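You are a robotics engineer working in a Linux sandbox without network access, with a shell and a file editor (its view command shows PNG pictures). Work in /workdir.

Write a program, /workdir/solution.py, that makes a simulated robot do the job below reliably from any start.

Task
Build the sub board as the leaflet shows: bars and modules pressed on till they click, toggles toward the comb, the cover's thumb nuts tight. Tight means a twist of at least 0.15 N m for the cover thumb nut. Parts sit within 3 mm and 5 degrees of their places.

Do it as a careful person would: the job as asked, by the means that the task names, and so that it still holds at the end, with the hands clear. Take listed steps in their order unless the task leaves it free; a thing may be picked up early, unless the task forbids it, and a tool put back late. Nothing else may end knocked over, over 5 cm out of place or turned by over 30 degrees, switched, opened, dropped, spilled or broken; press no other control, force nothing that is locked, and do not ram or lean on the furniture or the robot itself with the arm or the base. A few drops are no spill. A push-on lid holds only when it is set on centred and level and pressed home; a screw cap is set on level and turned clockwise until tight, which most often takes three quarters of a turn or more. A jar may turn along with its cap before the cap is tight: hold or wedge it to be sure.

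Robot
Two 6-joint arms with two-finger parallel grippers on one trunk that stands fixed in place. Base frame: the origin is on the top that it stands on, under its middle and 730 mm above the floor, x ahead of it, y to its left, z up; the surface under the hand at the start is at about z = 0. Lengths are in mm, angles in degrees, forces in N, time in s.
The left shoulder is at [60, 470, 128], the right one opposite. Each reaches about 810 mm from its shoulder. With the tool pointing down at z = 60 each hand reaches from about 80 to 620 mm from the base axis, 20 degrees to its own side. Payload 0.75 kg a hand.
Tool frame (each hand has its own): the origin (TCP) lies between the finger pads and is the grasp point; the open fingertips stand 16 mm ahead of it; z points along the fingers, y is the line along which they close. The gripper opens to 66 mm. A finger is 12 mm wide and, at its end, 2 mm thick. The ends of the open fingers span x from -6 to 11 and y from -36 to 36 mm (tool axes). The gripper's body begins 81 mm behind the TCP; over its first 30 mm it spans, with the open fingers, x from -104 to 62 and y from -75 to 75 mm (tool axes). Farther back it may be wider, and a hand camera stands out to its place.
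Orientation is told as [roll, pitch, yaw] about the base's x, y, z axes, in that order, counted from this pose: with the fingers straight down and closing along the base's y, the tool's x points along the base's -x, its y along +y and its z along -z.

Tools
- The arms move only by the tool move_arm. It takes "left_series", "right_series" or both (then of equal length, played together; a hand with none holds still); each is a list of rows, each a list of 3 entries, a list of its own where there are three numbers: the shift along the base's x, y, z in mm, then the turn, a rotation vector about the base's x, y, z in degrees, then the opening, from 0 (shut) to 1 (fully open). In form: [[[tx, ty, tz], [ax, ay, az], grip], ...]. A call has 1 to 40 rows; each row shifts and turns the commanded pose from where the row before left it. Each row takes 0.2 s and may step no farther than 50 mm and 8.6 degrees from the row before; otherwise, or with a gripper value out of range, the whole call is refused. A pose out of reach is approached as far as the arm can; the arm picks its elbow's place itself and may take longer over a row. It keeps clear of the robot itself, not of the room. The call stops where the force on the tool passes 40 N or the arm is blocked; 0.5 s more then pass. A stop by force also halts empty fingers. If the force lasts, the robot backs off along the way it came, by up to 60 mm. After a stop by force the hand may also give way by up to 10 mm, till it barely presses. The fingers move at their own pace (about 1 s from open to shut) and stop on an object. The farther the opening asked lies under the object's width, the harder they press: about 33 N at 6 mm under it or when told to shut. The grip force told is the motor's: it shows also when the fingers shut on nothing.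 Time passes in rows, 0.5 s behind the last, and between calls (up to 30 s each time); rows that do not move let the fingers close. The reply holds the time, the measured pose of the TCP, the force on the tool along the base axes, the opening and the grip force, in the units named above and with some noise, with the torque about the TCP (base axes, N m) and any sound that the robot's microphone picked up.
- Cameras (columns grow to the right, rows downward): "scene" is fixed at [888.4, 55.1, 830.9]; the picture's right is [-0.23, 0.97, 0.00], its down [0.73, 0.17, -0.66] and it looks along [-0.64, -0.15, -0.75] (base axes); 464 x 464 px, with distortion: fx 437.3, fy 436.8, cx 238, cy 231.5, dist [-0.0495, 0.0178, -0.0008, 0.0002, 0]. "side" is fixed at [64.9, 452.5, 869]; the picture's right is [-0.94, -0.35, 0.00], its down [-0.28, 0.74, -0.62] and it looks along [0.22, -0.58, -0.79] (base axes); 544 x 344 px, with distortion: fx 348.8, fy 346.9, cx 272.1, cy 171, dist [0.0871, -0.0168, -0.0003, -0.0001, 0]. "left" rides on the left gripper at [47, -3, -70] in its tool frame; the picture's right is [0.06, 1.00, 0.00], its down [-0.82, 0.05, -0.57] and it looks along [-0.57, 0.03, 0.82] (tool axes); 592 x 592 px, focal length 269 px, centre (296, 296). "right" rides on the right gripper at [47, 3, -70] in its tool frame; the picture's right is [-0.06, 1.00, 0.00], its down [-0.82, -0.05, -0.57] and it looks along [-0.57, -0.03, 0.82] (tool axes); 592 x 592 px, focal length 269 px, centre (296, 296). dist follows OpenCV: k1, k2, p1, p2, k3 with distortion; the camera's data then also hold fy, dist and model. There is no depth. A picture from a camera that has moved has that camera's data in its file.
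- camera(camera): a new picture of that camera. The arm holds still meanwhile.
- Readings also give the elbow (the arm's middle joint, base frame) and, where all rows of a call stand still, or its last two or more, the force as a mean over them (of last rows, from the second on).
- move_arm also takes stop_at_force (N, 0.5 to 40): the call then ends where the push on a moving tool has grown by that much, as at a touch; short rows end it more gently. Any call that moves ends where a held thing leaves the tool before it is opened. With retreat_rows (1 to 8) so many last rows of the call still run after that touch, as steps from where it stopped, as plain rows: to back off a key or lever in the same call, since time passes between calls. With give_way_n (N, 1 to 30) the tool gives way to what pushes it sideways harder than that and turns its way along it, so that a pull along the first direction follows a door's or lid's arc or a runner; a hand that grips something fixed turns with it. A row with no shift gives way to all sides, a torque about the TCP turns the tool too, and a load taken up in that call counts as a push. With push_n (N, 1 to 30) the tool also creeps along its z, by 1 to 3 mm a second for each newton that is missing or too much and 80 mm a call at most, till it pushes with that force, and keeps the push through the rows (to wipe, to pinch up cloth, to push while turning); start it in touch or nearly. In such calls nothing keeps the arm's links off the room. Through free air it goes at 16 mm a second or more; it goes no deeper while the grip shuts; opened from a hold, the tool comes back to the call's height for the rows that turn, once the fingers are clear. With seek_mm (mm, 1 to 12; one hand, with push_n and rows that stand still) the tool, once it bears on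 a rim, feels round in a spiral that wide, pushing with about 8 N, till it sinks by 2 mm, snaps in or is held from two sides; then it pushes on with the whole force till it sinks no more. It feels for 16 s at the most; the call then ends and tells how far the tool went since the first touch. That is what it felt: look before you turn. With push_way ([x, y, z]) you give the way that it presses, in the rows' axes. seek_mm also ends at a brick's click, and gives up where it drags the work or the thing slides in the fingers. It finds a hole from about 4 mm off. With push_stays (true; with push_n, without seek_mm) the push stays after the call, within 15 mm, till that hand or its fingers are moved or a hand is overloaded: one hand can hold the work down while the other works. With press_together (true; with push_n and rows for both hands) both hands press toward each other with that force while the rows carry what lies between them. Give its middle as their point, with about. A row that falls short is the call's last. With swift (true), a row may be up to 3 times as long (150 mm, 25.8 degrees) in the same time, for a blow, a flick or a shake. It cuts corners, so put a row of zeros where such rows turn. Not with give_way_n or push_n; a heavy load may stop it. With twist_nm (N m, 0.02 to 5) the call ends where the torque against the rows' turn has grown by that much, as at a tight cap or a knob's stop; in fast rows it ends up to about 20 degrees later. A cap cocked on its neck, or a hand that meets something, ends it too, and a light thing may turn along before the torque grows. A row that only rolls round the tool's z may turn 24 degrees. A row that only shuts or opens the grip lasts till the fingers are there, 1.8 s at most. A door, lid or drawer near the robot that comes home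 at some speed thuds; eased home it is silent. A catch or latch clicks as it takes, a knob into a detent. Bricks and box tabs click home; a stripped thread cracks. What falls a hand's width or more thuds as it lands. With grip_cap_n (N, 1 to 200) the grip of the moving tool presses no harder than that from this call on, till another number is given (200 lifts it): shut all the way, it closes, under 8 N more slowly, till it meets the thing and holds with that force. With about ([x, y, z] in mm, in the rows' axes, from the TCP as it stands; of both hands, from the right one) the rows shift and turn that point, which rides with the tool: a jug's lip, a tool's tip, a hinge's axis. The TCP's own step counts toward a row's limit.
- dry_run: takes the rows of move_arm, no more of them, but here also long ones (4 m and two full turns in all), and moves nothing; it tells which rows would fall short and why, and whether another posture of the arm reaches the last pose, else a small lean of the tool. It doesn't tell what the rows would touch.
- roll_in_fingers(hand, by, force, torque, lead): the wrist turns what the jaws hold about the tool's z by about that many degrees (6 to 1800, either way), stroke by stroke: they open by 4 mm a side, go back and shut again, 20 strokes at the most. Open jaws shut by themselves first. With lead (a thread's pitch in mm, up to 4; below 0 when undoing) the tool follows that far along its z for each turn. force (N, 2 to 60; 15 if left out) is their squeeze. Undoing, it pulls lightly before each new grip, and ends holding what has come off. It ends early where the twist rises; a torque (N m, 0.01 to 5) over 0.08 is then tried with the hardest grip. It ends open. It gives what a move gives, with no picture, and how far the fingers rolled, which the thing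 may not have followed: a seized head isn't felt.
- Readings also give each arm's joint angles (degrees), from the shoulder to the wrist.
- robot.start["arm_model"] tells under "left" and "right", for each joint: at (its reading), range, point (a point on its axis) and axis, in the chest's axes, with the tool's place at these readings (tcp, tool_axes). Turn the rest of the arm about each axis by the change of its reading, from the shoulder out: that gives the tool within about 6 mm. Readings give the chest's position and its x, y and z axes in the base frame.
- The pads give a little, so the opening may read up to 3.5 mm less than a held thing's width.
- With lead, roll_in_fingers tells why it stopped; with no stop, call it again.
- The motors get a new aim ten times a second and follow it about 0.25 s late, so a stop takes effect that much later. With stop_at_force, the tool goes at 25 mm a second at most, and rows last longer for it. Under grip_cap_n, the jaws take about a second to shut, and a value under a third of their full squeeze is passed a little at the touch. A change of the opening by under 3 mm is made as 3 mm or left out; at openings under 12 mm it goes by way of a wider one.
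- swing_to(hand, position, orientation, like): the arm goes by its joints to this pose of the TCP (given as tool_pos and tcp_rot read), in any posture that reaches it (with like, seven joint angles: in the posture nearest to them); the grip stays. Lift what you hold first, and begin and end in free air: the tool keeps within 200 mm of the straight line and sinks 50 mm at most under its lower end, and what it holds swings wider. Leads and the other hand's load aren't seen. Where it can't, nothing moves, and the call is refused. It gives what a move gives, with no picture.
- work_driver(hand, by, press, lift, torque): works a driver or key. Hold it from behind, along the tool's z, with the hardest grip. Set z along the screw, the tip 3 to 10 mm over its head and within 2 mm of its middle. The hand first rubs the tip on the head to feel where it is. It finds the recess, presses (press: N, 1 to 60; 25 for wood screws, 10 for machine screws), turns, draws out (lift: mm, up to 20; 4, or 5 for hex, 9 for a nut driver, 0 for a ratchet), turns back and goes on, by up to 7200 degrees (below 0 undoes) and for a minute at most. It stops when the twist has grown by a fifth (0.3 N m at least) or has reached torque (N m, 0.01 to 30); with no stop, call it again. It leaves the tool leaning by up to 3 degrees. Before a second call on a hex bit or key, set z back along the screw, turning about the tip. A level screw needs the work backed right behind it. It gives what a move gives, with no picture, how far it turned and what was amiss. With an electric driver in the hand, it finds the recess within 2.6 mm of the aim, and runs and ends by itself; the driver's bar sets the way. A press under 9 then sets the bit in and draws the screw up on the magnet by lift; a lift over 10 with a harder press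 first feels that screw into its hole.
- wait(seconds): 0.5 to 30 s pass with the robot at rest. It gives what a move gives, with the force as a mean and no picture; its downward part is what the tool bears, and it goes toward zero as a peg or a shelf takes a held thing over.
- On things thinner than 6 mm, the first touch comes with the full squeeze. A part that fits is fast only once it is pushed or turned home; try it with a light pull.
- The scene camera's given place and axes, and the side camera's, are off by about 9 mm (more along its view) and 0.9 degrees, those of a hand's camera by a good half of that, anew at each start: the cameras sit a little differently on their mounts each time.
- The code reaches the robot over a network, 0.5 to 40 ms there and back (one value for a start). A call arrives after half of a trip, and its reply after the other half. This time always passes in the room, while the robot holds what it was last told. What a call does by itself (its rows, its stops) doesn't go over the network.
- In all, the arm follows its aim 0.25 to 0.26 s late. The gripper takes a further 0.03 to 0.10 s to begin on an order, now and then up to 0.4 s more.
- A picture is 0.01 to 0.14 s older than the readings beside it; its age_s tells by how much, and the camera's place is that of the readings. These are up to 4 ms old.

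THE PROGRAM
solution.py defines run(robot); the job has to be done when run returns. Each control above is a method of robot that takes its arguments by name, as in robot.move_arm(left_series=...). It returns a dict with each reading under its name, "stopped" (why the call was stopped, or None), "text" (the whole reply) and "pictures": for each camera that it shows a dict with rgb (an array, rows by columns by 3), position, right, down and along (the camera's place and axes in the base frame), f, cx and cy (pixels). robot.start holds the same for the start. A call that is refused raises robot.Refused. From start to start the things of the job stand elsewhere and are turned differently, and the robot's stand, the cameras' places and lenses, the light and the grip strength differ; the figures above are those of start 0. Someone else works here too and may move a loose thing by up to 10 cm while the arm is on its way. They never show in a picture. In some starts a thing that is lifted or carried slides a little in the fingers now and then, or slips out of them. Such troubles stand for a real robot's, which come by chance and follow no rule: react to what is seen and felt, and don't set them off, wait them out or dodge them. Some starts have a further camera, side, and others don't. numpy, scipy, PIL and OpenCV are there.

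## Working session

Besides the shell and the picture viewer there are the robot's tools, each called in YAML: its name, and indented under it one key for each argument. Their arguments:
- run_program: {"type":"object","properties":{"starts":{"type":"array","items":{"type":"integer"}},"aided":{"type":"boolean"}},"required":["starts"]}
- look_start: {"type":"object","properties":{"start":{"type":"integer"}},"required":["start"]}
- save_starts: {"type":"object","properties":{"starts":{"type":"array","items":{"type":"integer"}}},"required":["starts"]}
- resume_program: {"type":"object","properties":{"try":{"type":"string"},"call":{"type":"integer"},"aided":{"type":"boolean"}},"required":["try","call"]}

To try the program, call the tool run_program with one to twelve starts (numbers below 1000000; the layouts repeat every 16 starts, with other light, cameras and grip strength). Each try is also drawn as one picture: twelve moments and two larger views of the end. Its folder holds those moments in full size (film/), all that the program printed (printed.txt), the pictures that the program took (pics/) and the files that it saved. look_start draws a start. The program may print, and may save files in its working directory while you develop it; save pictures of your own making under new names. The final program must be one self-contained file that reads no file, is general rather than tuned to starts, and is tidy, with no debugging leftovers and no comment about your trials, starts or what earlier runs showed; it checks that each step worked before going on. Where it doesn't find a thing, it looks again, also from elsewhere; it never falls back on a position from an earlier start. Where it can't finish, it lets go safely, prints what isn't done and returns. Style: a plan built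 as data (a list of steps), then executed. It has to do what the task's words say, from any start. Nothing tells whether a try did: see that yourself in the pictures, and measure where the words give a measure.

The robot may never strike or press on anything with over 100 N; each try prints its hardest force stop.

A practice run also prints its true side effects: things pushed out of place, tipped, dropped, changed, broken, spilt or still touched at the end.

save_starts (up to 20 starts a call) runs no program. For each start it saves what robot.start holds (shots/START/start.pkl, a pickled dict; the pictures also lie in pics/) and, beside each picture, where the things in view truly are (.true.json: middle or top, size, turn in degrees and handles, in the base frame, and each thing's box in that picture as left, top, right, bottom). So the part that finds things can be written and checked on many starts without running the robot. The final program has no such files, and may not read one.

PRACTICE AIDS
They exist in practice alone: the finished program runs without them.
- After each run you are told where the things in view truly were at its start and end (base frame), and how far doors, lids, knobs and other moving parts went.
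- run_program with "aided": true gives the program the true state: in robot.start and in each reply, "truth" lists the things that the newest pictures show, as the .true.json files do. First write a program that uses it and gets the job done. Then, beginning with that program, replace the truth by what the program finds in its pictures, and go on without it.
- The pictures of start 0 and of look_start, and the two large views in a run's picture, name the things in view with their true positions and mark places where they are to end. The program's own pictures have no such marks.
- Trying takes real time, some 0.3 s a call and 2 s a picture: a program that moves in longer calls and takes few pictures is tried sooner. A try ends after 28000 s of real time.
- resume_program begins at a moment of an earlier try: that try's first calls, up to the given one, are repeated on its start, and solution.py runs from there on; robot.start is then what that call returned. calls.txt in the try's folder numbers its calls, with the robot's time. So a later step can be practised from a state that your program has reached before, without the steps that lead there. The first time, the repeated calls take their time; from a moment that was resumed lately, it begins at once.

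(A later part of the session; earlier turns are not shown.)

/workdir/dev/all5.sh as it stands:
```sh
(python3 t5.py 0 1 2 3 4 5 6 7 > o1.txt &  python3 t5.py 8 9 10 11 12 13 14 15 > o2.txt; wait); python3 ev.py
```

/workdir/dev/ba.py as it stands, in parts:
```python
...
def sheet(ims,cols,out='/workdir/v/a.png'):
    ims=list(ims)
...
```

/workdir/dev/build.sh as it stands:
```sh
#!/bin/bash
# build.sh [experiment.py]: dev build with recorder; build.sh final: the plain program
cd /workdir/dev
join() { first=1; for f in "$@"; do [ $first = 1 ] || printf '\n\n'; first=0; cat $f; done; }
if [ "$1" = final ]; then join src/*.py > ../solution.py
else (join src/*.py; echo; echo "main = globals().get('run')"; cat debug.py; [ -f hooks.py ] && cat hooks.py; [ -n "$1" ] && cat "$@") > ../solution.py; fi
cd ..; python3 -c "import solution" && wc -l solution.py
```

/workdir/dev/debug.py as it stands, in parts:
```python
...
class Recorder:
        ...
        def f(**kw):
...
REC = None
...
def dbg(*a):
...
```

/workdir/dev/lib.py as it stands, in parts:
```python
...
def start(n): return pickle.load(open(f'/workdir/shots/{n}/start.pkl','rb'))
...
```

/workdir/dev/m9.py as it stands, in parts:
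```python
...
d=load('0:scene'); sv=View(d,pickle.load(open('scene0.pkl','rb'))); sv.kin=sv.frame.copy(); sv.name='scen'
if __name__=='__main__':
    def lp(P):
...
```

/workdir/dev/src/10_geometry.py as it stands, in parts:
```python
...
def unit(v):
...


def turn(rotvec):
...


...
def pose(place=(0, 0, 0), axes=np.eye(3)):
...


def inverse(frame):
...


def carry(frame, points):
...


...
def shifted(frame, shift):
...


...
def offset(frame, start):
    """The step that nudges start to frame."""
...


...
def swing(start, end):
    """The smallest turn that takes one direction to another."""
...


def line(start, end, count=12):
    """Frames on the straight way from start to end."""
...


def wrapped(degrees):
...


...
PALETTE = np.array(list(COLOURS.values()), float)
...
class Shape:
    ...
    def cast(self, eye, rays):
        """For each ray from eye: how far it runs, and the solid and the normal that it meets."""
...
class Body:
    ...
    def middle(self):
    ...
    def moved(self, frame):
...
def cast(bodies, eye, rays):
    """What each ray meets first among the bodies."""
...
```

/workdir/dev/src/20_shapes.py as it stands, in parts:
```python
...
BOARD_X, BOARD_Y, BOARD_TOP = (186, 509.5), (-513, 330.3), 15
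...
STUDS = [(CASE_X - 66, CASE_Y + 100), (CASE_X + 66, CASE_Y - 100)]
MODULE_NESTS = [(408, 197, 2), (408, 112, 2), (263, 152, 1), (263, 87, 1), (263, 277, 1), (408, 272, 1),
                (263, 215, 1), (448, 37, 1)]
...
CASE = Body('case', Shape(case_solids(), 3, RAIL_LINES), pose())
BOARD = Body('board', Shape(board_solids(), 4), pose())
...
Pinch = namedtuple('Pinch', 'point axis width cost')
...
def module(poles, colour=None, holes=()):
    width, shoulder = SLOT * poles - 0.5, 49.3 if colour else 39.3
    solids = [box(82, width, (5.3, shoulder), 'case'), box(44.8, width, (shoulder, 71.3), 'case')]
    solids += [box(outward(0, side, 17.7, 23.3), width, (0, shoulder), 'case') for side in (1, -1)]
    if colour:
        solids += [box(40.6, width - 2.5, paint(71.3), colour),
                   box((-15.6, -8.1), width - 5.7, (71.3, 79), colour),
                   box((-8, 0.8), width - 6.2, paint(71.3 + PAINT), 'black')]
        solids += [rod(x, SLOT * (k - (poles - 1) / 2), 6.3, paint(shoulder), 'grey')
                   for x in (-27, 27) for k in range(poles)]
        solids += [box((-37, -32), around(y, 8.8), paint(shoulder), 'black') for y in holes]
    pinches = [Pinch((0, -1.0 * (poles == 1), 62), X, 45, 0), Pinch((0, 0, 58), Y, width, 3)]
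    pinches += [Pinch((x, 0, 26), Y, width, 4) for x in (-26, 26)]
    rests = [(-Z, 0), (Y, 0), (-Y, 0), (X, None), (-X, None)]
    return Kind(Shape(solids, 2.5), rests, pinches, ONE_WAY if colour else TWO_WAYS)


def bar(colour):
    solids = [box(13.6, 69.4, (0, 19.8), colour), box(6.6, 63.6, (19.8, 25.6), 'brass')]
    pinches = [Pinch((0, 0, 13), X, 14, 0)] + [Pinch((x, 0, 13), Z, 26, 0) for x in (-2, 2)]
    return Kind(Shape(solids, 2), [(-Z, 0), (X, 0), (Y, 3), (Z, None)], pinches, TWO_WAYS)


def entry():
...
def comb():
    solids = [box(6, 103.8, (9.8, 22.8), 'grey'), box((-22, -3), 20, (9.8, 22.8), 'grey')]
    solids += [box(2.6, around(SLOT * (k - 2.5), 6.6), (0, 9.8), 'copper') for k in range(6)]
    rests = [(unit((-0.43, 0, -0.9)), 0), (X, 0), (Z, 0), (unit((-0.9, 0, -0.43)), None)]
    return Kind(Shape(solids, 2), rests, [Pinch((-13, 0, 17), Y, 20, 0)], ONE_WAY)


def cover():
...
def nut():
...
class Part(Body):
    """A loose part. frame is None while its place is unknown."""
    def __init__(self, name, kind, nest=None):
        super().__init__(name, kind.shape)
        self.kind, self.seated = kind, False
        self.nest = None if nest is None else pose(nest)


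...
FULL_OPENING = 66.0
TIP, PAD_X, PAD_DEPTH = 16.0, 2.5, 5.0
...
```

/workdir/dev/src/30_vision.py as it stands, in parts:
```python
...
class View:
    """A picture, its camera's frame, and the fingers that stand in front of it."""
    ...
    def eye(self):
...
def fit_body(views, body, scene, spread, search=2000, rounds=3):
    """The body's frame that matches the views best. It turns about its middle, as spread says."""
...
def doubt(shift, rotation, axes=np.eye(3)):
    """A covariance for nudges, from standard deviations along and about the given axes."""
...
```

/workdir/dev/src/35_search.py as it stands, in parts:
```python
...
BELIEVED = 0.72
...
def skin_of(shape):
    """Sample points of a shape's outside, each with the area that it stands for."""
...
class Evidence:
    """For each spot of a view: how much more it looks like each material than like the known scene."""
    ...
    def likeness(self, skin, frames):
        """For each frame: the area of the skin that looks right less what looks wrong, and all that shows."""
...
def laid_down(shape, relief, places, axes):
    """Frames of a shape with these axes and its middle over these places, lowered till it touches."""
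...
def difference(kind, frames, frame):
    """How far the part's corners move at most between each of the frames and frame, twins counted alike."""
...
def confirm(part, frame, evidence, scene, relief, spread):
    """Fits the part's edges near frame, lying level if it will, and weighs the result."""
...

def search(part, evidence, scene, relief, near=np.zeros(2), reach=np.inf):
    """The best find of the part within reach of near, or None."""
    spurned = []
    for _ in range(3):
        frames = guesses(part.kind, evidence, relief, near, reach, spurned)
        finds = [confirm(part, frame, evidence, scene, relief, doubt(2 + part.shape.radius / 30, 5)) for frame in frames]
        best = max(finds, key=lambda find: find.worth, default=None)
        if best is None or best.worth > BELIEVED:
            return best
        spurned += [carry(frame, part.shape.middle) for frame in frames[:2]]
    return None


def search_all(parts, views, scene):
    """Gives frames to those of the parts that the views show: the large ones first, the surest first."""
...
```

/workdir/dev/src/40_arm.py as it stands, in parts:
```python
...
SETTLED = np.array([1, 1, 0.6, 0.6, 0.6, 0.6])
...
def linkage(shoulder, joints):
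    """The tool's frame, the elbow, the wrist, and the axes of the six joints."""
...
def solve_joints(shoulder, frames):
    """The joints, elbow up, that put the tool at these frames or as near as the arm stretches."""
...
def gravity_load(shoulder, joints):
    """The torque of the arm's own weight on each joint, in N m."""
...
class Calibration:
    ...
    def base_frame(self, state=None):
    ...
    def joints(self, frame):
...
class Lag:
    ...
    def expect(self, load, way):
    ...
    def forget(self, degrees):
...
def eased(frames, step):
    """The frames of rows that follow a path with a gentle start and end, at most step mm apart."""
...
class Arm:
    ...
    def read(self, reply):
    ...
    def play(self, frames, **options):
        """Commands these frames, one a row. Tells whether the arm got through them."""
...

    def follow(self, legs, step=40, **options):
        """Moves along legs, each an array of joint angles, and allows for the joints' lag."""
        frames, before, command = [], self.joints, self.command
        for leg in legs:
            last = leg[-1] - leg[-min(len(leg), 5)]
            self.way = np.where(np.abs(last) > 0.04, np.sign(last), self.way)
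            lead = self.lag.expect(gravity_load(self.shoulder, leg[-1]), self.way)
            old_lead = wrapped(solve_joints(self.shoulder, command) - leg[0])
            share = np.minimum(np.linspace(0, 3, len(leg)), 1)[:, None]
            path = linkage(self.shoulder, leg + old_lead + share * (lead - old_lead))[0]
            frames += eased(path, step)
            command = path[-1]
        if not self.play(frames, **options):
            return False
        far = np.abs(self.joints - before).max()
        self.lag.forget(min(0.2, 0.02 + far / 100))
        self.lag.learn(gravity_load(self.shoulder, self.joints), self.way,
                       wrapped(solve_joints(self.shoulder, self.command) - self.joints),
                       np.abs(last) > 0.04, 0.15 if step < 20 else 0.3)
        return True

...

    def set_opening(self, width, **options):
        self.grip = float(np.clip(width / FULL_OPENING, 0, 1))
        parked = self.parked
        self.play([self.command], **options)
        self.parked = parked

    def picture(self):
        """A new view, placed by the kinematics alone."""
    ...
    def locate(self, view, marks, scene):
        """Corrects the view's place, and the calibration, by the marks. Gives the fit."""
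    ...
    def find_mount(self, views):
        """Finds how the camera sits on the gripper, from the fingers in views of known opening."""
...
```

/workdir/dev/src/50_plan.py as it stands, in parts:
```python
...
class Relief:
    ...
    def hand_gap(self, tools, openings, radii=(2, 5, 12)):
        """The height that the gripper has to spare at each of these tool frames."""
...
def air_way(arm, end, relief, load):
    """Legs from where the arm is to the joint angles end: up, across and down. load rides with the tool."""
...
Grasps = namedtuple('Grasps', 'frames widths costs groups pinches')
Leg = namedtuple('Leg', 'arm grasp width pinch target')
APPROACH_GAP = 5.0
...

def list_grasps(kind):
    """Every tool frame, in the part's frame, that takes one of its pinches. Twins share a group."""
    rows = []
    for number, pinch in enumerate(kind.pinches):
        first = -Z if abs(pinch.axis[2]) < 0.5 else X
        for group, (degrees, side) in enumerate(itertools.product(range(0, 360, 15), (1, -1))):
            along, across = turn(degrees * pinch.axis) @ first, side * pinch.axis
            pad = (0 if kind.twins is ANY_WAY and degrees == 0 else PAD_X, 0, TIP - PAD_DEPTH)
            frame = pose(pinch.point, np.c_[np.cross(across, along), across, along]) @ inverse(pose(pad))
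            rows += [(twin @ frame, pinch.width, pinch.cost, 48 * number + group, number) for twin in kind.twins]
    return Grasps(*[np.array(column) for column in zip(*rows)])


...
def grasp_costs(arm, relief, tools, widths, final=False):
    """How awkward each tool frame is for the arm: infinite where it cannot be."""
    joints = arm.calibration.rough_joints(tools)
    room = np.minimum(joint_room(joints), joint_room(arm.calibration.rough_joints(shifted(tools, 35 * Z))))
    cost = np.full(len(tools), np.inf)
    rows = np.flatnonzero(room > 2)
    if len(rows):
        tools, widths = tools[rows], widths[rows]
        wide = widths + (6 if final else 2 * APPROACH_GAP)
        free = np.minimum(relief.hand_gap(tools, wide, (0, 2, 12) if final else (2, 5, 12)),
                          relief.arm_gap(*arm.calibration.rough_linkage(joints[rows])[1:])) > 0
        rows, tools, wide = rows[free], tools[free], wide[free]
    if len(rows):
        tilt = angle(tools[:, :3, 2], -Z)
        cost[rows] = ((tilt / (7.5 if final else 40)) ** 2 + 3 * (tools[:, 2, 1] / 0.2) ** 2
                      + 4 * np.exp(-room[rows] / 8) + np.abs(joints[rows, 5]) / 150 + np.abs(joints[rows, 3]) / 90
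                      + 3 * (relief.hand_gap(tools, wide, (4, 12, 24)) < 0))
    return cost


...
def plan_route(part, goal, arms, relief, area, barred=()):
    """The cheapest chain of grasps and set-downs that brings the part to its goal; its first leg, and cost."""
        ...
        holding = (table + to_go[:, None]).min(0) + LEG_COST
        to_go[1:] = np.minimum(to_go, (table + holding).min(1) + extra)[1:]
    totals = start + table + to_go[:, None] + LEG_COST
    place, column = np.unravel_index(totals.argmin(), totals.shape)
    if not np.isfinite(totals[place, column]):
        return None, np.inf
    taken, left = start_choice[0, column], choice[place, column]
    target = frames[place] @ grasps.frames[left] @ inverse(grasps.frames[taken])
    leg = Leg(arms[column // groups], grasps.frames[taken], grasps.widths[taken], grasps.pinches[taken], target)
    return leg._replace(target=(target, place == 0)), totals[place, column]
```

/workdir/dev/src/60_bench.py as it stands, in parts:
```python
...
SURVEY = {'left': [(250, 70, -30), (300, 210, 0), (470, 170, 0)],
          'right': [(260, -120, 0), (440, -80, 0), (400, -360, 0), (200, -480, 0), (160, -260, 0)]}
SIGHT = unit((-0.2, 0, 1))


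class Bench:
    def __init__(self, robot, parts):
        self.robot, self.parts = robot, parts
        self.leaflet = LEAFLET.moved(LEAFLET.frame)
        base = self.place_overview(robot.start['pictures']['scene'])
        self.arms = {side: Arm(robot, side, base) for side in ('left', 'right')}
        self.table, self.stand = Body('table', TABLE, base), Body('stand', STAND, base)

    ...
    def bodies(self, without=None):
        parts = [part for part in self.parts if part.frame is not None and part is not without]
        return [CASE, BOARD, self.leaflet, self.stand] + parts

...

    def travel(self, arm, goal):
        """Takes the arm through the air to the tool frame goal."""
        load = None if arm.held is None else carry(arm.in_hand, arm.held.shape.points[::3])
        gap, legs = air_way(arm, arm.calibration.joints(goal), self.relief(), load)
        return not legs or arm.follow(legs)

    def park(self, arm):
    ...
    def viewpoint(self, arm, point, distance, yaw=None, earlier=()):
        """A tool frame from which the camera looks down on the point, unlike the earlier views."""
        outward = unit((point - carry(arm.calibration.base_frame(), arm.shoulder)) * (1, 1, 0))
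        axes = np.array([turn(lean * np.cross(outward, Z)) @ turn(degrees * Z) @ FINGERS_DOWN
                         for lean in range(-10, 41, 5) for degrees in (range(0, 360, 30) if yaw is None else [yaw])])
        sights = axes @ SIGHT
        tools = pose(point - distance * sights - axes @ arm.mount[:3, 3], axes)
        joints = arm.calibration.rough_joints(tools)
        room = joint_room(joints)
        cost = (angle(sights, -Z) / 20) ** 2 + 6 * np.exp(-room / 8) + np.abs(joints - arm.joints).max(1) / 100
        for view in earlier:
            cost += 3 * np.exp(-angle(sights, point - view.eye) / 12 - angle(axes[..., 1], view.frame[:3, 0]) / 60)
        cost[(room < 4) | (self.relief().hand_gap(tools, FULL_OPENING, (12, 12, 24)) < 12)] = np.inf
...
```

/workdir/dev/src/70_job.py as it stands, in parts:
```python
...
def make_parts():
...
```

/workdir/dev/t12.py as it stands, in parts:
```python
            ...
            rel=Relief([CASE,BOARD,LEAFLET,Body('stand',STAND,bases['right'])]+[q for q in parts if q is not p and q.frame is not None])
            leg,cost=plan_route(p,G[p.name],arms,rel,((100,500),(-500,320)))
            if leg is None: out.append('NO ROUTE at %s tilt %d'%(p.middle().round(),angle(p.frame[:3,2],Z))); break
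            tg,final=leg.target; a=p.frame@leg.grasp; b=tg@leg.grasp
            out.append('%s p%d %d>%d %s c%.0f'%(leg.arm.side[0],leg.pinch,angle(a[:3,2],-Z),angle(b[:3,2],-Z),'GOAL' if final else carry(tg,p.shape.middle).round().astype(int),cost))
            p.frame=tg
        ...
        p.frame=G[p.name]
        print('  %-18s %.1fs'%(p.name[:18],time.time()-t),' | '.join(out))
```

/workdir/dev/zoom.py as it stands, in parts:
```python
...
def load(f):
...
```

```bash
cd /workdir/dev
python3 - <<'E'
p='src/20_shapes.py'; s=open(p).read()
s=s.replace("""    pinches += [Pinch((x, 0, 26), Y, width, 4) for x in (-26, 26)]
""","""    pinches += [Pinch((x, 0, 26), Y, width, 4) for x in (-26, 26)]
    pinches += [Pinch((x, 0, shoulder / 2), Z, shoulder, 4) for x in (-32, 32)]
""")
open(p,'w').write(s)
p='src/50_plan.py'; s=open(p).read()
s=s.replace("'arm grasp width pinch target')","'arm grasp pinch target final')")
s=s.replace("""    leg = Leg(arms[column // groups], grasps.frames[taken], grasps.widths[taken], grasps.pinches[taken], target)
    return leg._replace(target=(target, place == 0)), totals[place, column]""","""    pinch = kind.pinches[grasps.pinches[taken]]
    return Leg(arms[column // groups], grasps.frames[taken], pinch, target, place == 0), totals[place, column]""")
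s=s.replace("(tilt / (7.5 if final else 40)) ** 2","(tilt / (4 if final else 25)) ** 2")
s=s.replace("def list_grasps(kind):\n","def list_grasps(kind):\n")
open(p,'w').write(s)
s=open('t12.py').read()
s=s.replace("tg,final=leg.target;","tg,final=leg.target,leg.final;").replace("leg.pinch,","p.kind.pinches.index(leg.pinch) if 0 else [q is leg.pinch for q in p.kind.pinches].index(True),").replace("((100,500),(-500,320))","((120,500),(-500,320))")
s=s.replace("        print('  %-18s","        if len(out)>1 and not('breaker' in p.name and len(out)==2) or 'NO' in out[0]: print('  %-18s")
open('t12.py','w').write(s)
E
(python3 t12.py 0 1 2 3 4 5 6 7 > o1.txt &  python3 t12.py 8 9 10 11 12 13 14 15 > o2.txt; wait); cat o1.txt o2.txt | cut -c1-230 | sed 's/  */ /g'
```

```text
layout 0
 earth bar 4.1s r p1 14>14 [ 120 -210 7] c67 | l p1 45>44 [120 280 35] c53 | l p0 44>45 [ 120 -210 13] c31 | r p0 0>0 GOAL c13
 neutral bar 5.8s r p1 14>14 [ 120 -210 7] c70 | l p2 45>45 [120 280 35] c53 | l p0 44>45 [ 120 -210 13] c32 | r p0 0>0 GOAL c13
 main switch 2.0s l p5 14>14 [120 240 18] c48 | r p0 44>45 [ 120 -260 39] c29 | r p0 0>0 GOAL c11
 blank module 1.3s l p0 14>14 [120 70 36] c24 | r p0 0>0 GOAL c11
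 cover thumb nut 1 1.8s r p1 30>60 [ 430 -480 28] c50 | r p0 44>45 [ 350 -480 23] c29 | r p0 0>0 GOAL c10
layout 1
 neutral bar 2.4s r p2 30>59 [ 120 -210 35] c56 | r p0 44>45 [ 120 -130 13] c32 | r p0 0>0 GOAL c14
 main switch 1.4s l p0 0>0 [120 220 18] c39 | l p0 44>45 [ 120 -180 39] c28 | r p0 0>0 GOAL c10
 blank module 1.5s l p0 15>14 [ 120 -100 36] c23 | r p0 0>0 GOAL c10
layout 2
 cable entry 0 1.5s r p3 30>29 [ 120 -120 11] c25 | r p0 0>0 GOAL c11
 main switch 1.3s l p4 14>14 [120 280 18] c45 | l p0 44>45 [ 120 -120 40] c30 | r p0 0>0 GOAL c11
 blank module 1.6s r p0 15>14 [ 120 -120 36] c24 | r p0 0>0 GOAL c10
layout 3
 earth bar 3.4s r p1 0>0 [ 120 -250 7] c64 | l p1 45>44 [120 200 35] c53 | l p0 44>45 [ 120 -250 13] c31 | r p0 0>0 GOAL c14
 neutral bar 1.2s r p0 15>14 [ 120 -140 13] c28 | r p0 0>0 GOAL c13
 main switch 0.8s l p0 45>45 [120 300 40] c30 | l p0 0>0 GOAL c11
 blank module 2.3s l p0 14>14 [ 120 -100 36] c23 | r p0 0>0 GOAL c10
layout 4
 cable entry 0 1.7s r p2 14>14 [ 120 -180 11] c26 | r p0 0>0 GOAL c11
 earth bar 3.6s r p1 0>0 [ 120 -240 7] c64 | l p1 45>44 [120 200 35] c53 | l p0 44>45 [ 120 -240 13] c31 | r p0 0>0 GOAL c13
 neutral bar 3.7s r p1 0>0 [ 120 -240 7] c64 | l p1 45>44 [120 200 35] c53 | l p0 44>45 [ 120 -240 13] c31 | r p0 0>0 GOAL c13
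 main switch 0.5s NO ROUTE at [526. 196. 28.] tilt 108
 blank module 1.0s l p0 29>29 [ 120 -160 36] c24 | r p0 0>0 GOAL c10
layout 5
 cable entry 1 1.7s r p2 15>14 [ 120 -200 11] c26 | r p0 0>0 GOAL c11
 earth bar 2.5s r p1 45>45 [ 120 -290 35] c57 | r p0 44>45 [ 120 -130 13] c32 | r p0 0>0 GOAL c14
 neutral bar 1.5s NO ROUTE at [ 442. -280. 22.] tilt 89
 main switch 1.6s l p0 0>0 [120 220 18] c40 | l p0 44>45 [ 120 -180 40] c29 | r p0 0>0 GOAL c11
 blank module 1.6s l p0 14>14 [ 120 -100 36] c23 | r p0 0>0 GOAL c10
layout 6
 cable entry 2 1.5s r p0 16>14 [ 410 -270 26] c25 | r p0 0>0 GOAL c10
 earth bar 3.7s r p1 0>0 [ 280 -330 22] c65 | r p1 45>44 [ 120 -290 35] c54 | r p0 44>45 [ 120 -140 13] c33 | r p0 0>0 GOAL c14
 neutral bar 1.6s NO ROUTE at [472. -13. 22.] tilt 87
 main switch 1.5s l p0 0>0 [120 220 18] c39 | l p0 44>45 [ 120 -220 40] c29 | r p0 0>0 GOAL c11
 blank module 2.0s l p0 14>14 [ 120 -130 36] c23 | r p0 0>0 GOAL c10
 comb busbar 0.2s NO ROUTE at [ 466. -110. 22.] tilt 25
layout 7
 unseen cable entry 0
 earth bar 3.2s r p1 0>0 [ 120 -210 7] c60 | l p2 44>45 [120 280 35] c49 | l p0 44>45 [ 120 -210 13] c29 | r p0 0>0 GOAL c10
 neutral bar 1.1s NO ROUTE at [502. -22. 22.] tilt 89
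 blank module 1.2s l p0 14>14 [ 120 -130 36] c23 | r p0 0>0 GOAL c10
layout 8
 cable entry 1 2.1s r p0 14>14 [ 250 -330 26] c21 | r p0 0>0 GOAL c10
 neutral bar 0.9s r p0 15>14 [ 120 -220 13] c29 | r p0 0>0 GOAL c13
 blank module 1.4s l p0 14>14 [120 60 36] c24 | r p0 0>0 GOAL c11
 cover thumb nut 0 1.7s r p0 15>14 [ 380 -480 23] c22 | r p0 0>0 GOAL c10
layout 9
 cable entry 2 3.1s r p2 0>0 [ 260 -360 20] c46 | r p2 44>45 [ 120 -200 11] c31 | r p0 0>0 GOAL c10
 earth bar 5.0s r p1 0>0 [ 120 -220 7] c63 | l p1 45>44 [120 280 35] c52 | l p0 44>45 [ 120 -220 13] c31 | r p0 0>0 GOAL c13
 neutral bar 1.7s NO ROUTE at [449. -21. 22.] tilt 89
 main switch 2.3s l p4 14>14 [120 220 18] c45 | l p0 44>45 [ 120 -180 40] c30 | r p0 0>0 GOAL c11
 blank module 1.9s l p0 14>14 [ 120 -130 36] c23 | r p0 0>0 GOAL c10
layout 10
 neutral bar 1.1s NO ROUTE at [417. -66. 22.] tilt 90
 blank module 1.6s l p0 14>14 [ 120 -170 36] c23 | r p0 0>0 GOAL c10
 comb busbar 0.2s NO ROUTE at [ 425. -180. 22.] tilt 24
layout 11
 cable entry 0 2.0s NO ROUTE at [ 162. -345. 2.] tilt 90
 earth bar 3.0s r p1 15>14 [ 120 -240 7] c70 | l p1 45>45 [120 200 35] c54 | l p0 44>45 [ 120 -240 13] c33 | r p0 0>0 GOAL c14
 neutral bar 1.0s NO ROUTE at [462. -1. 22.] tilt 90
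 main switch 1.3s l p0 0>0 [120 220 18] c43 | l p0 44>45 [120 60 39] c29 | l p0 0>0 GOAL c11
 blank module 1.2s l p0 14>14 [ 120 -150 36] c22 | r p0 0>0 GOAL c10
 unseen cover thumb nut 0
layout 12
 neutral bar 4.1s r p1 0>0 [ 120 -210 7] c63 | l p1 45>44 [120 280 35] c52 | l p0 44>45 [ 120 -210 13] c31 | r p0 0>0 GOAL c13
 blank module 2.1s l p0 14>14 [ 120 -100 36] c23 | r p0 0>0 GOAL c10
 comb busbar 0.2s NO ROUTE at [412. -69. 21.] tilt 24
 cover thumb nut 0 1.1s r p0 15>14 [ 430 -480 23] c24 | r p0 0>0 GOAL c10
 cover thumb nut 1 0.8s r p0 14>14 [ 430 -480 23] c21 | r p0 0>0 GOAL c10
layout 13
 cable entry 0 1.7s r p0 15>14 [120 70 11] c23 | l p0 0>0 GOAL c11
 earth bar 3.2s r p2 0>0 [ 120 -230 7] c68 | r p1 45>45 [ 120 -310 35] c54 | r p0 44>45 [120 200 13] c32 | l p0 0>0 GOAL c14
 neutral bar 2.0s r p1 29>60 [ 120 -230 35] c59 | r p0 44>45 [ 120 -230 13] c32 | r p0 0>0 GOAL c14
 blank module 1.3s l p0 0>0 [ 120 -140 36] c24 | r p0 0>0 GOAL c10
 cover thumb nut 1 0.8s r p0 14>14 [ 350 -340 23] c21 | r p0 0>0 GOAL c10
layout 14
 cable entry 1 1.5s r p2 15>14 [ 120 -200 11] c26 | r p0 0>0 GOAL c11
 neutral bar 4.0s r p1 15>14 [ 120 -210 7] c67 | l p2 45>45 [120 280 35] c52 | l p0 44>45 [ 120 -210 13] c32 | r p0 0>0 GOAL c13
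 blank module 1.7s l p0 15>14 [ 120 -140 36] c24 | r p0 0>0 GOAL c10
 cover thumb nut 1 0.9s r p0 29>29 [ 350 -480 23] c23 | r p0 0>0 GOAL c10
layout 15
 cable entry 2 1.3s r p2 0>0 [ 120 -120 11] c22 | r p0 0>0 GOAL c10
 neutral bar 1.3s NO ROUTE at [438. -11. 22.] tilt 89
 main switch 1.2s l p0 15>14 [120 230 18] c44 | l p0 44>45 [ 120 -220 40] c29 | r p0 0>0 GOAL c12
 blank module 1.4s l p0 14>14 [ 120 -130 36] c23 | r p0 0>0 GOAL c10
 unseen cover thumb nut 0
```

```bash
cd /workdir/dev; cat > t13.py <<'E'
exec(open('lib.py').read())
def topmap(bodies,x0,x1,y0,y1,sc=1.):
    xs=np.arange(x1,x0,-1/sc); ys=np.arange(y1,y0,-1/sc); x,y=np.meshgrid(xs,ys,indexing='ij'); eye=np.array([(x0+x1)/2+.01,(y0+y1)/2+.01,1e4])
    rays=(np.c_[x.ravel(),y.ravel(),np.full(x.size,20.)]-eye)/(eye[2]-20); im=[]
    for r in np.array_split(rays,20):
        h=cast(bodies,eye,r); z=np.clip(eye[2]-h.depth*(eye[2]-20)/(eye[2]-20),0,100)
        c=np.where(h.material[:,None]>=0,PALETTE[h.material],PALETTE[0])*(0.6+0.4*np.abs(h.normal[:,2:])+(h.material[:,None]<0)*.4)*(0.75+z[:,None]/200); im.append(c)
    return np.clip(np.vstack(im).reshape(x.shape+(3,))[:,:,::-1],0,255).astype(np.uint8).copy()
if __name__=='__main__':
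  ims=[]
  for n in map(int,sys.argv[1:]):
    F=pickle.load(open(f'found{n}.pkl','rb')); parts=make_parts()
    for p in parts: p.frame=F[p.name]
    im=topmap([CASE,BOARD]+[p for p in parts if p.frame is not None],365,560,-340,290,1.15); cv2.putText(im,str(n),(3,16),0,.6,(0,255,255),2); ims.append(im)
  sheet(ims,2)
E
python3 t13.py 4 5 6 7 9 10 11 12 15 0
```

```text
(no output)
```

View /workdir/v/a.png

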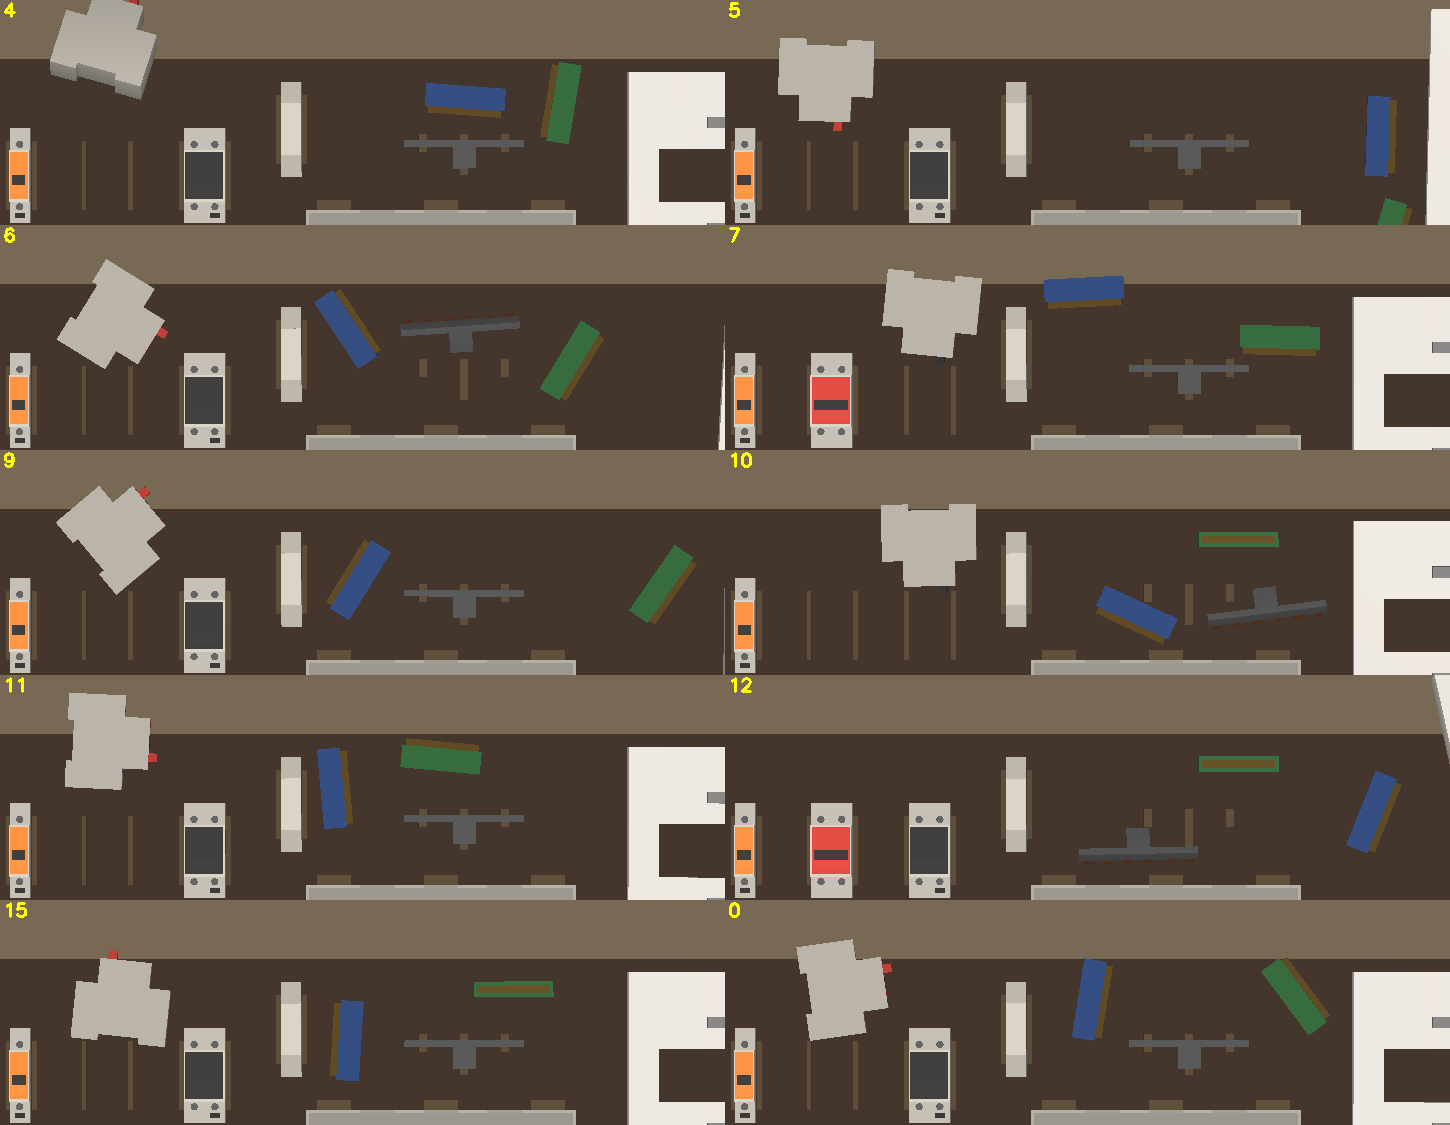

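```bash
cd /workdir/dev; python3 - <<'E'
p='src/40_arm.py'; s=open(p).read()
a=s.index("    def follow(self, legs"); b=s.index("    def set_opening")
s=s[:a]+'''    def follow(self, legs, step=40, touch=False, **options):
        """Moves along legs, each an array of joint angles, and allows for the joints' lag."""
        frames, before, command = [], self.joints, self.command
        for leg in legs:
            last = leg[-1] - leg[-min(len(leg), 5)]
            self.way = np.where(np.abs(last) > 0.02, np.sign(last), self.way)
            lead = self.lag.expect(gravity_load(self.shoulder, leg[-1]), self.way)
            old_lead = wrapped(solve_joints(self.shoulder, command) - leg[0])
            share = np.minimum(np.linspace(0, 3, len(leg)), 1)[:, None]
            path = linkage(self.shoulder, leg + old_lead + share * (lead - old_lead))[0]
            frames += eased(path, step)
            command = path[-1]
        through = self.play(frames, **options)
        if through and not touch:
            self.lag.forget(min(0.2, 0.02 + np.abs(self.joints - before).max() / 100))
            self.learn(np.abs(last) > 0.02, 0.15 if step < 20 else 0.3)
        return through

    def commanded(self):
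        return self.joints + wrapped(solve_joints(self.shoulder, self.command) - self.joints)

    def learn(self, moved, noise):
        self.lag.learn(gravity_load(self.shoulder, self.joints), self.way, self.commanded() - self.joints, moved, noise)

    def straight(self, start, goal):
        """The joint angles of a straight way from the joint angles start to the tool frame goal."""
        end = self.calibration.joints(goal)
        path = solve_joints(self.shoulder, line(*linkage(self.shoulder, np.array([start, end]))[0], 16))
        return np.unwrap(np.vstack([start, path[1:]]), period=360, axis=0)

    def move(self, goal, step=12, **options):
        return self.follow([self.straight(self.joints, goal)], step, **options)

    def miss(self, goal, point=(0, 0, TIP)):
        """The step that would bring this point of the tool to where it lies at goal."""
        return offset(goal @ pose(point), self.tool() @ pose(point))

    def settle(self, goal, tolerance, tries, point=(0, 0, TIP)):
        for _ in range(tries):
            if np.abs(self.miss(goal, point) * SETTLED).max() < tolerance:
                return True
            self.move(goal, 10)
        return False

    def rates(self, point):
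        """How this point of the tool shifts and turns with a degree of each joint."""
        here = self.tool() @ pose(point)
        return np.array([offset(self.calibration.tool(self.joints + 0.1 * e) @ pose(point), here) for e in np.eye(6)]).T * 10

    def jog(self, change, rows=1, touch=False):
        """Turns some of the joints by small angles, while friction holds the others where they are."""
        moving = np.abs(change) > 0.04
        self.way = np.where(moving, np.sign(change), self.way)
        lead = self.lag.expect(gravity_load(self.shoulder, self.joints), self.way)
        path = np.linspace(self.commanded(), np.where(moving, self.joints + change + lead, self.commanded()), rows + 1)
        through = self.play(linkage(self.shoulder, path[1:])[0])
        if through and not touch:
            self.lag.forget(0.02)
            self.learn(moving, 0.12)
        return through

    def aim(self, goal, point, tolerance, tries=6):
        """Trims the wrist till sinking by the shoulder alone would bring the point to goal. Gives that sinking."""
        for attempt in range(tries + 1):
            rates, miss = self.rates(point), self.miss(goal, point)
            free, wanted = [1, 3, 4, 5], [0, 1, 2, 5]
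            change = np.zeros(6)
            change[free] = np.linalg.solve(rates[np.ix_(wanted, free)], miss[wanted])
            trim = change * (0, 0, 0, 1, 1, 1)
            if np.abs((rates @ trim)[wanted] * SETTLED[wanted]).max() < tolerance or attempt == tries:
                return change - trim
            self.jog(trim)

'''+s[b:]
open(p,'w').write(s)

p='src/60_bench.py'; s=open(p).read()
s=s.replace('''    def travel(self, arm, goal):''','''    def use(self, arm):
        """Clears the other arm out of the way."""
        for other in self.arms.values():
            if other is not arm:
                self.park(other)

    def travel(self, arm, goal):''')
s+='''
    def look(self, arm):
        """A view from where the arm is, placed by the kit and by what is seated in it."""
        view = arm.picture()
        if arm.held is not None:
            arm.held.frame = arm.tool() @ arm.in_hand
        marks = [CASE, BOARD] + [part for part in self.parts if part.seated]
        arm.locate(view, marks, self.bodies() + [self.table])
        return view

    def look_at(self, arm, point, distance, yaw=None, earlier=()):
        """A list that holds a view of the point, or none where the arm cannot get one."""
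        tool = self.viewpoint(arm, np.array(point, float), distance, yaw, earlier)
        if tool is None:
            return []
        self.use(arm)
        self.travel(arm, tool)
        return [self.look(arm)]

    def survey(self):
        """Calibrates both arms and finds the parts."""
        views, nested = [], self.nested()
        for side, arm in self.arms.items():
            other = self.arms['left' if side == 'right' else 'right']
            if abs(other.tool()[1, 3]) < 300:
                self.park(other)
            for number, (x, y, yaw) in enumerate(SURVEY[side]):
                tool = self.viewpoint(arm, np.array([x, y, BOARD_TOP], float), 270, yaw)
                if tool is None:
                    continue
                self.travel(arm, tool)
                if number == 0:
                    arm.find_mount([(View(self.robot.start['pictures'][side], None), FULL_OPENING),
                                    (arm.picture(), arm.opening)])
                views.append(arm.picture())
                arm.locate(views[-1], [CASE, BOARD] + nested, [CASE, BOARD] + nested)
        base = self.arms['right'].calibration.base_frame()
        self.table, self.stand = self.table.moved(base), self.stand.moved(base)
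        search_all(self.parts, [view for view in views if view.located], self.bodies() + [self.table])

    def examine(self, part, views):
        """Fits the part anew to the views, or looks about in the last one. Tells whether it is there."""
        scene, relief = self.bodies(part) + [self.table], self.relief(part)
        evidence = [Evidence(view, scene) for view in views]
        finds = [confirm(part, frame, evidence, scene, relief, doubt(2.5, 5))
                 for frame in look_alikes(part, relief)]
        find = max(finds, key=lambda find: find.worth)
        right, area = evidence[-1].likeness(skin_of(part.shape), find.frame[None])
        dbg('examine', part.name, [(round(f.fill, 2), round(f.fit.score, 2)) for f in finds], right / (area + 1e-9), offset(find.frame, part.frame))
        if find.worth < BELIEVED or right[0] < -0.1 * area[0]:
            del views[:-1]
            find = search(part, evidence[-1:], scene, relief, part.middle(), 130)
            dbg('local search', find and (find.fill, find.fit.score, carry(find.frame, part.shape.middle)))
        part.last_seen = part.middle()
        part.frame = find and find.frame
        return find is not None

    def check_hand(self, arm, view, spread):
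        """Fits the held part to the view, and so learns how it sits in the fingers."""
        part, tool = arm.held, view.frame @ inverse(arm.mount)
        frame, fit = fit_body([view], part.moved(tool @ arm.in_hand), self.bodies(part) + [self.table],
                              doubt(*spread, tool[:3, :3]), 1500)
        dbg('in hand', part.name, fit.score, fit.support, offset(inverse(tool) @ frame, arm.in_hand), np.sqrt(np.diag(fit.spread)))
        if fit.score > 0.35:
            arm.in_hand = inverse(tool) @ frame
        part.frame = arm.tool() @ arm.in_hand
        return fit.score > 0.35
'''
s=s.replace('''        self.arms = {side: Arm(robot, side, base) for side in ('left', 'right')}
''','''        self.arms = {side: Arm(robot, side, base) for side in ('left', 'right')}
''')
s=s.replace('''        parts = [part for part in self.parts if part.frame is not None and part is not without]''','''        parts = [part for part in self.parts if part.frame is not None and part is not without]''')
s=s.replace('''        gap, legs = air_way(arm, arm.calibration.joints(goal), self.relief(), load)
''','''        far = np.linalg.norm((goal - arm.tool())[:2, 3]) > 90
        relief = self.relief()
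        if far:
            np.maximum(relief.heights, TALLEST, out=relief.heights)
        gap, legs = air_way(arm, arm.calibration.joints(goal), relief, load)
''')
s=s.replace("SIGHT = unit((-0.2, 0, 1))","SIGHT = unit((-0.2, 0, 1))\nTALLEST = 95")
open(p,'w').write(s)

p='src/35_search.py'; s=open(p).read()
s=s.replace('''def search(part,''','''def look_alikes(part, relief):
    """The part's frame, and for a small part also its frame upside down."""
    frames = [part.frame]
    if part.shape.radius < 25:
        axes = part.frame[:3, :3] @ turn(180 * Y)
        frames.append(laid_down(part.shape, relief, part.middle(), axes[None])[0])
    return frames


def search(part,''')
open(p,'w').write(s)

p='src/20_shapes.py'; s=open(p).read()
s=s.replace("self.kind, self.seated = kind, False","self.kind, self.seated, self.last_seen = kind, False, None")
s=s.replace("[Pinch((x, 0, 13), Z, 26, 0) for x in (-2, 2)]","[Pinch((x, y, 13), Z, 26, abs(y) / 6) for x in (-2, 2) for y in (0, -20, 20)]")
s=s.replace("[Pinch((-13, 0, 17), Y, 20, 0)]","[Pinch((-12, 0, 18.5), Y, 20, 0)] + [Pinch((0, y, 17), X, 6, 4) for y in (-24, 24)]")
open(p,'w').write(s)
E
cat > src/65_hands.py <<'E'
# ----------------------------------------------------------------------------------------------
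# Taking a part up and setting it down
# ----------------------------------------------------------------------------------------------
SPARE_ROOM = ((120, 500), (-500, 320))
FIRST_GRIP = ((1.5, 0.4, 1.5), (1.0, 4.0, 1.0))
SAME_GRIP = ((0.8, 0.2, 0.8), (0.5, 2.0, 0.5))


def hover_over(relief, tool):
    """The lowest frame above tool at which the open hand is well clear."""
    frames = shifted(tool, np.arange(30, 150, 5.0)[:, None] * Z)
    return frames[np.argmax(relief.hand_gap(frames, FULL_OPENING, (12, 12, 24)) > 8)]


def widest_opening(relief, tool, width):
    """How far the fingers may be open about a part of this width at the tool frame."""
    openings = np.minimum(width + 2 * np.array([11, 8, 6, APPROACH_GAP - 1, 2.5]), FULL_OPENING)
    free = relief.hand_gap(np.array([tool] * len(openings)), openings) > 0
    return openings[np.argmax(free) if free.any() else -2]


def centred(in_hand, pinch):
    """How a part sits once the fingers have squared it up between them."""
    point, axis = carry(in_hand, pinch.point), in_hand[:3, :3] @ pinch.axis
    axes = swing(axis, np.sign(axis[1]) * Y) @ in_hand[:3, :3]
    return pose(point * (1, 0, 1) - axes @ pinch.point, axes)


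def approach(bench, part, leg):
    """Looks closely at the part and brings the open hand over it. Tells whether it lies as the leg expects."""
    arm, planned = leg.arm, part.frame
    bench.use(arm)
    if arm.grip < 1:
        arm.set_opening(FULL_OPENING)
    hover = hover_over(bench.relief(), part.frame @ leg.grasp)
    views = bench.look_at(arm, part.middle(), 130 + part.shape.radius, earlier=[hover @ arm.mount])
    bench.travel(arm, hover)
    views.append(bench.look(arm))
    return bench.examine(part, views) and difference(part.kind, part.frame[None], planned)[0] < 8


def pick(bench, part, leg):
    """Grips the part and lifts it. Tells whether it is in the hand."""
    arm, grasp = leg.arm, part.frame @ leg.grasp
    hover = hover_over(bench.relief(), grasp)
    arm.set_opening(widest_opening(bench.relief(part), grasp, leg.pinch.width))
    arm.move(shifted(grasp, 18 * Z), 15)
    arm.move(grasp, 8, touch=True)
    dbg('descent', arm.miss(grasp), arm.force)
    if arm.miss(grasp)[2] > -4:
        arm.learn(np.ones(6, bool), 0.15)
        arm.settle(grasp, 1.3, 3)
        before = arm.tool()
        arm.set_opening(0)
        dbg('grip', arm.opening, leg.pinch.width, arm.miss(grasp), offset(arm.tool(), before))
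        if abs(arm.opening + 1 - leg.pinch.width) < 4:
            arm.held, arm.in_hand = part, centred(inverse(arm.tool()) @ part.frame, leg.pinch)
        else:
            arm.set_opening(widest_opening(bench.relief(part), grasp, max(arm.opening, leg.pinch.width)))
    arm.move(hover, 12)
    if arm.held is not None:
        bench.check_hand(arm, bench.look(arm), FIRST_GRIP)
    return arm.held is not None


def let_go(bench, arm):
    """Opens the fingers about the held part and rises."""
    part, tool = arm.held, arm.tool()
    arm.set_opening(widest_opening(bench.relief(part), tool, arm.opening + 1))
    arm.held, part.frame = None, tool @ arm.in_hand
    arm.move(hover_over(bench.relief(), tool), 12)


def set_down(bench, arm, target):
    """Stands the held part at target."""
    tool = target @ inverse(arm.in_hand)
    bench.travel(arm, shifted(tool, 30 * Z))
    bench.check_hand(arm, bench.look(arm), SAME_GRIP)
    tool = target @ inverse(arm.in_hand)
    arm.move(shifted(tool, 5 * Z), 10)
    arm.settle(shifted(tool, 5 * Z), 1.5, 2)
    arm.move(shifted(tool, -1.5 * Z), 3, touch=True)
    dbg('set down', arm.miss(tool), arm.force)
    part = arm.held
    let_go(bench, arm)
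    part.frame = target
E
cat > src/70_job.py <<'E'
# ----------------------------------------------------------------------------------------------
# The job, as the leaflet shows it
# ----------------------------------------------------------------------------------------------
MODULES = [('main switch', 2, 'red', ()), ('earth leakage breaker', 2, 'black', (-9,)),
           ('twenty five amp breaker', 1, 'yellow', (0,)), ('first twenty amp breaker', 1, 'blue', (0,)),
           ('second twenty amp breaker', 1, 'blue', (0,)), ('ten amp breaker', 1, 'orange', (0,)),
           ('six amp breaker', 1, 'green', (0,)), ('blank module', 1, None, ())]
module = functools.cache(module)


def make_parts():
    parts = [Part(name, module(*looks), (x, y, BOARD_TOP)) for (name, *looks), (x, y, _) in zip(MODULES, MODULE_NESTS)]
    parts += [Part('sub board cover', cover(), (408, -373, BOARD_TOP)), Part('earth bar', bar('green')),
              Part('neutral bar', bar('blue')), Part('comb busbar', comb())]
    kind = entry()
    parts += [Part(f'cable entry {k}', kind) for k in range(3)]
    kind = nut()
    parts += [Part(f'cover thumb nut {k}', kind) for k in range(2)]
    return parts
E
sed -i 's/cost += 3 \* np.exp(-angle(sights, point - view.eye) \/ 12 - angle(axes\[..., 1\], view.frame\[:3, 0\]) \/ 60)/cost += 4 * np.exp(-angle(sights, point - camera[:3, 3]) \/ 18) + np.exp(-angle(axes[..., 1], camera[:3, 0]) \/ 40)/; s/        for view in earlier:/        for camera in earlier:/' src/60_bench.py
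cat > x3.py <<'E'
def snap(b,arm,tag):
    v=b.look(arm); VIEWS.append((tag,len(REC.log)-1,arm.side,v.frame,v.blinds,{p.name:p.frame for p in b.parts})); pickle.dump(VIEWS,open('views.pkl','wb')); return v
VIEWS=[]
def sounds(r): return [l for l in r['text'].splitlines() if not l.startswith(('left','right','chest','time'))]
def tru(b,name):
    return [(t['centre'],t['yaw'],t['tilt']) for t in b.robot.log[-1][2].get('truth',[]) if t['name'] in name]
def seat(b,arm,goal,drop,aside):
    part=arm.held
    tool=lambda h,a=0: shifted(goal,h*Z+a*aside)@inverse(arm.in_hand)
    b.travel(arm,tool(90 if aside.any() else drop+25,1))
    if aside.any(): b.check_hand(arm,snap(b,arm,'high'),SAME_GRIP); arm.settle(tool(90,1),1,2)
    arm.move(tool(drop+9,1),12)
    b.check_hand(arm,snap(b,arm,'over'),SAME_GRIP)
    point=carry(arm.in_hand,np.zeros(3))
    arm.move(tool(drop+3.5),5); arm.settle(tool(drop+3.5),1.5,2,point)
    dbg('before aim',arm.miss(tool(drop+3.5),point)); n=len(REC.log)
    sink=arm.aim(tool(drop),point,0.3); dbg('aimed in',len(REC.log)-n,arm.miss(tool(drop),point),sink)
    b.check_hand(arm,snap(b,arm,'aimed'),SAME_GRIP); point=carry(arm.in_hand,np.zeros(3))
    sink=arm.aim(tool(drop),point,0.3); dbg('aimed',arm.miss(tool(drop),point),sink)
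    h=-arm.miss(tool(drop),point)[2]
    arm.jog(sink*(h+3)/h,3,True); dbg('sunk',arm.miss(tool(drop-3),point),arm.force,sounds(arm.reply))
    snap(b,arm,'sunk')
    for over in (0,4,8,12,16,20):
        arm.move(tool(-over),6,touch=True); dbg('press',over,arm.miss(tool(0),point),arm.force,arm.commanded()-arm.joints,sounds(arm.reply))
        if 'click' in arm.reply['text']: break
    b.check_hand(arm,snap(b,arm,'pressed'),FIRST_GRIP); dbg('by vision',offset(part.frame,goal))
    arm.move(shifted(arm.tool(),0.5*Z),6,touch=True)
    let_go(b,arm); part.frame=goal; arm.set_opening(66)
    v=snap(b,arm,'left'); f,fit=fit_body([v],part,b.bodies(part),doubt(2,3)); dbg('RESULT',part.name,fit.score,offset(f,goal),tru(b,part.name))
    part.frame=f; part.seated=True
def goals(parts):
    G={}; k=0
    for p,(nm,poles,*_) in zip(parts,MODULES): G[p.name]=(pose((288,-93+(5-k-poles/2)*18,21)),5.2 if k<9 else 19.1,-3*Y); k+=poles
    G['earth bar']=(pose((348,-50,18.9)),4.6,0*Y); G['neutral bar']=(pose((348,-136,18.9)),4.6,0*Y); G['comb busbar']=(pose((253.5,-111,61)),9.8,0*Y)
    for k in range(3): G[f'cable entry {k}']=(pose((376.6,-93+55*(1-k),23.6)),23.1,0*Y)
    G['sub board cover']=(pose((288,-93,47)),11,0*Y)
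    for k in range(2): G[f'cover thumb nut {k}']=(pose((*STUDS[k],90)),8,0*Y)
    return G
def install(b,p,goal,drop,aside):
    for _ in range(7):
        if p.frame is None: dbg('unseen',p.name); return
        leg,cost=plan_route(p,goal,list(b.arms.values()),b.relief(p),SPARE_ROOM)
        if leg is None: dbg('no route',p.name); return
        dbg('LEG',p.name,leg.arm.side,leg.pinch,leg.final,leg.target[:3,3],cost)
        if not approach(b,p,leg): continue
        if not pick(b,p,leg): continue
        snap(b,leg.arm,'held')
        if leg.final: return seat(b,leg.arm,leg.target,drop,aside)
        set_down(b,leg.arm,leg.target)
def main(robot):
    parts=make_parts(); b=Bench(robot,parts); b.survey(); G=goals(parts)
    order=[p for key in ('entry','earth bar','switch','leakage','five') for p in parts if key in p.name]
    for p in order: install(b,p,*G[p.name])
E
./build.sh x3.py
```

```text
1871 solution.py
```

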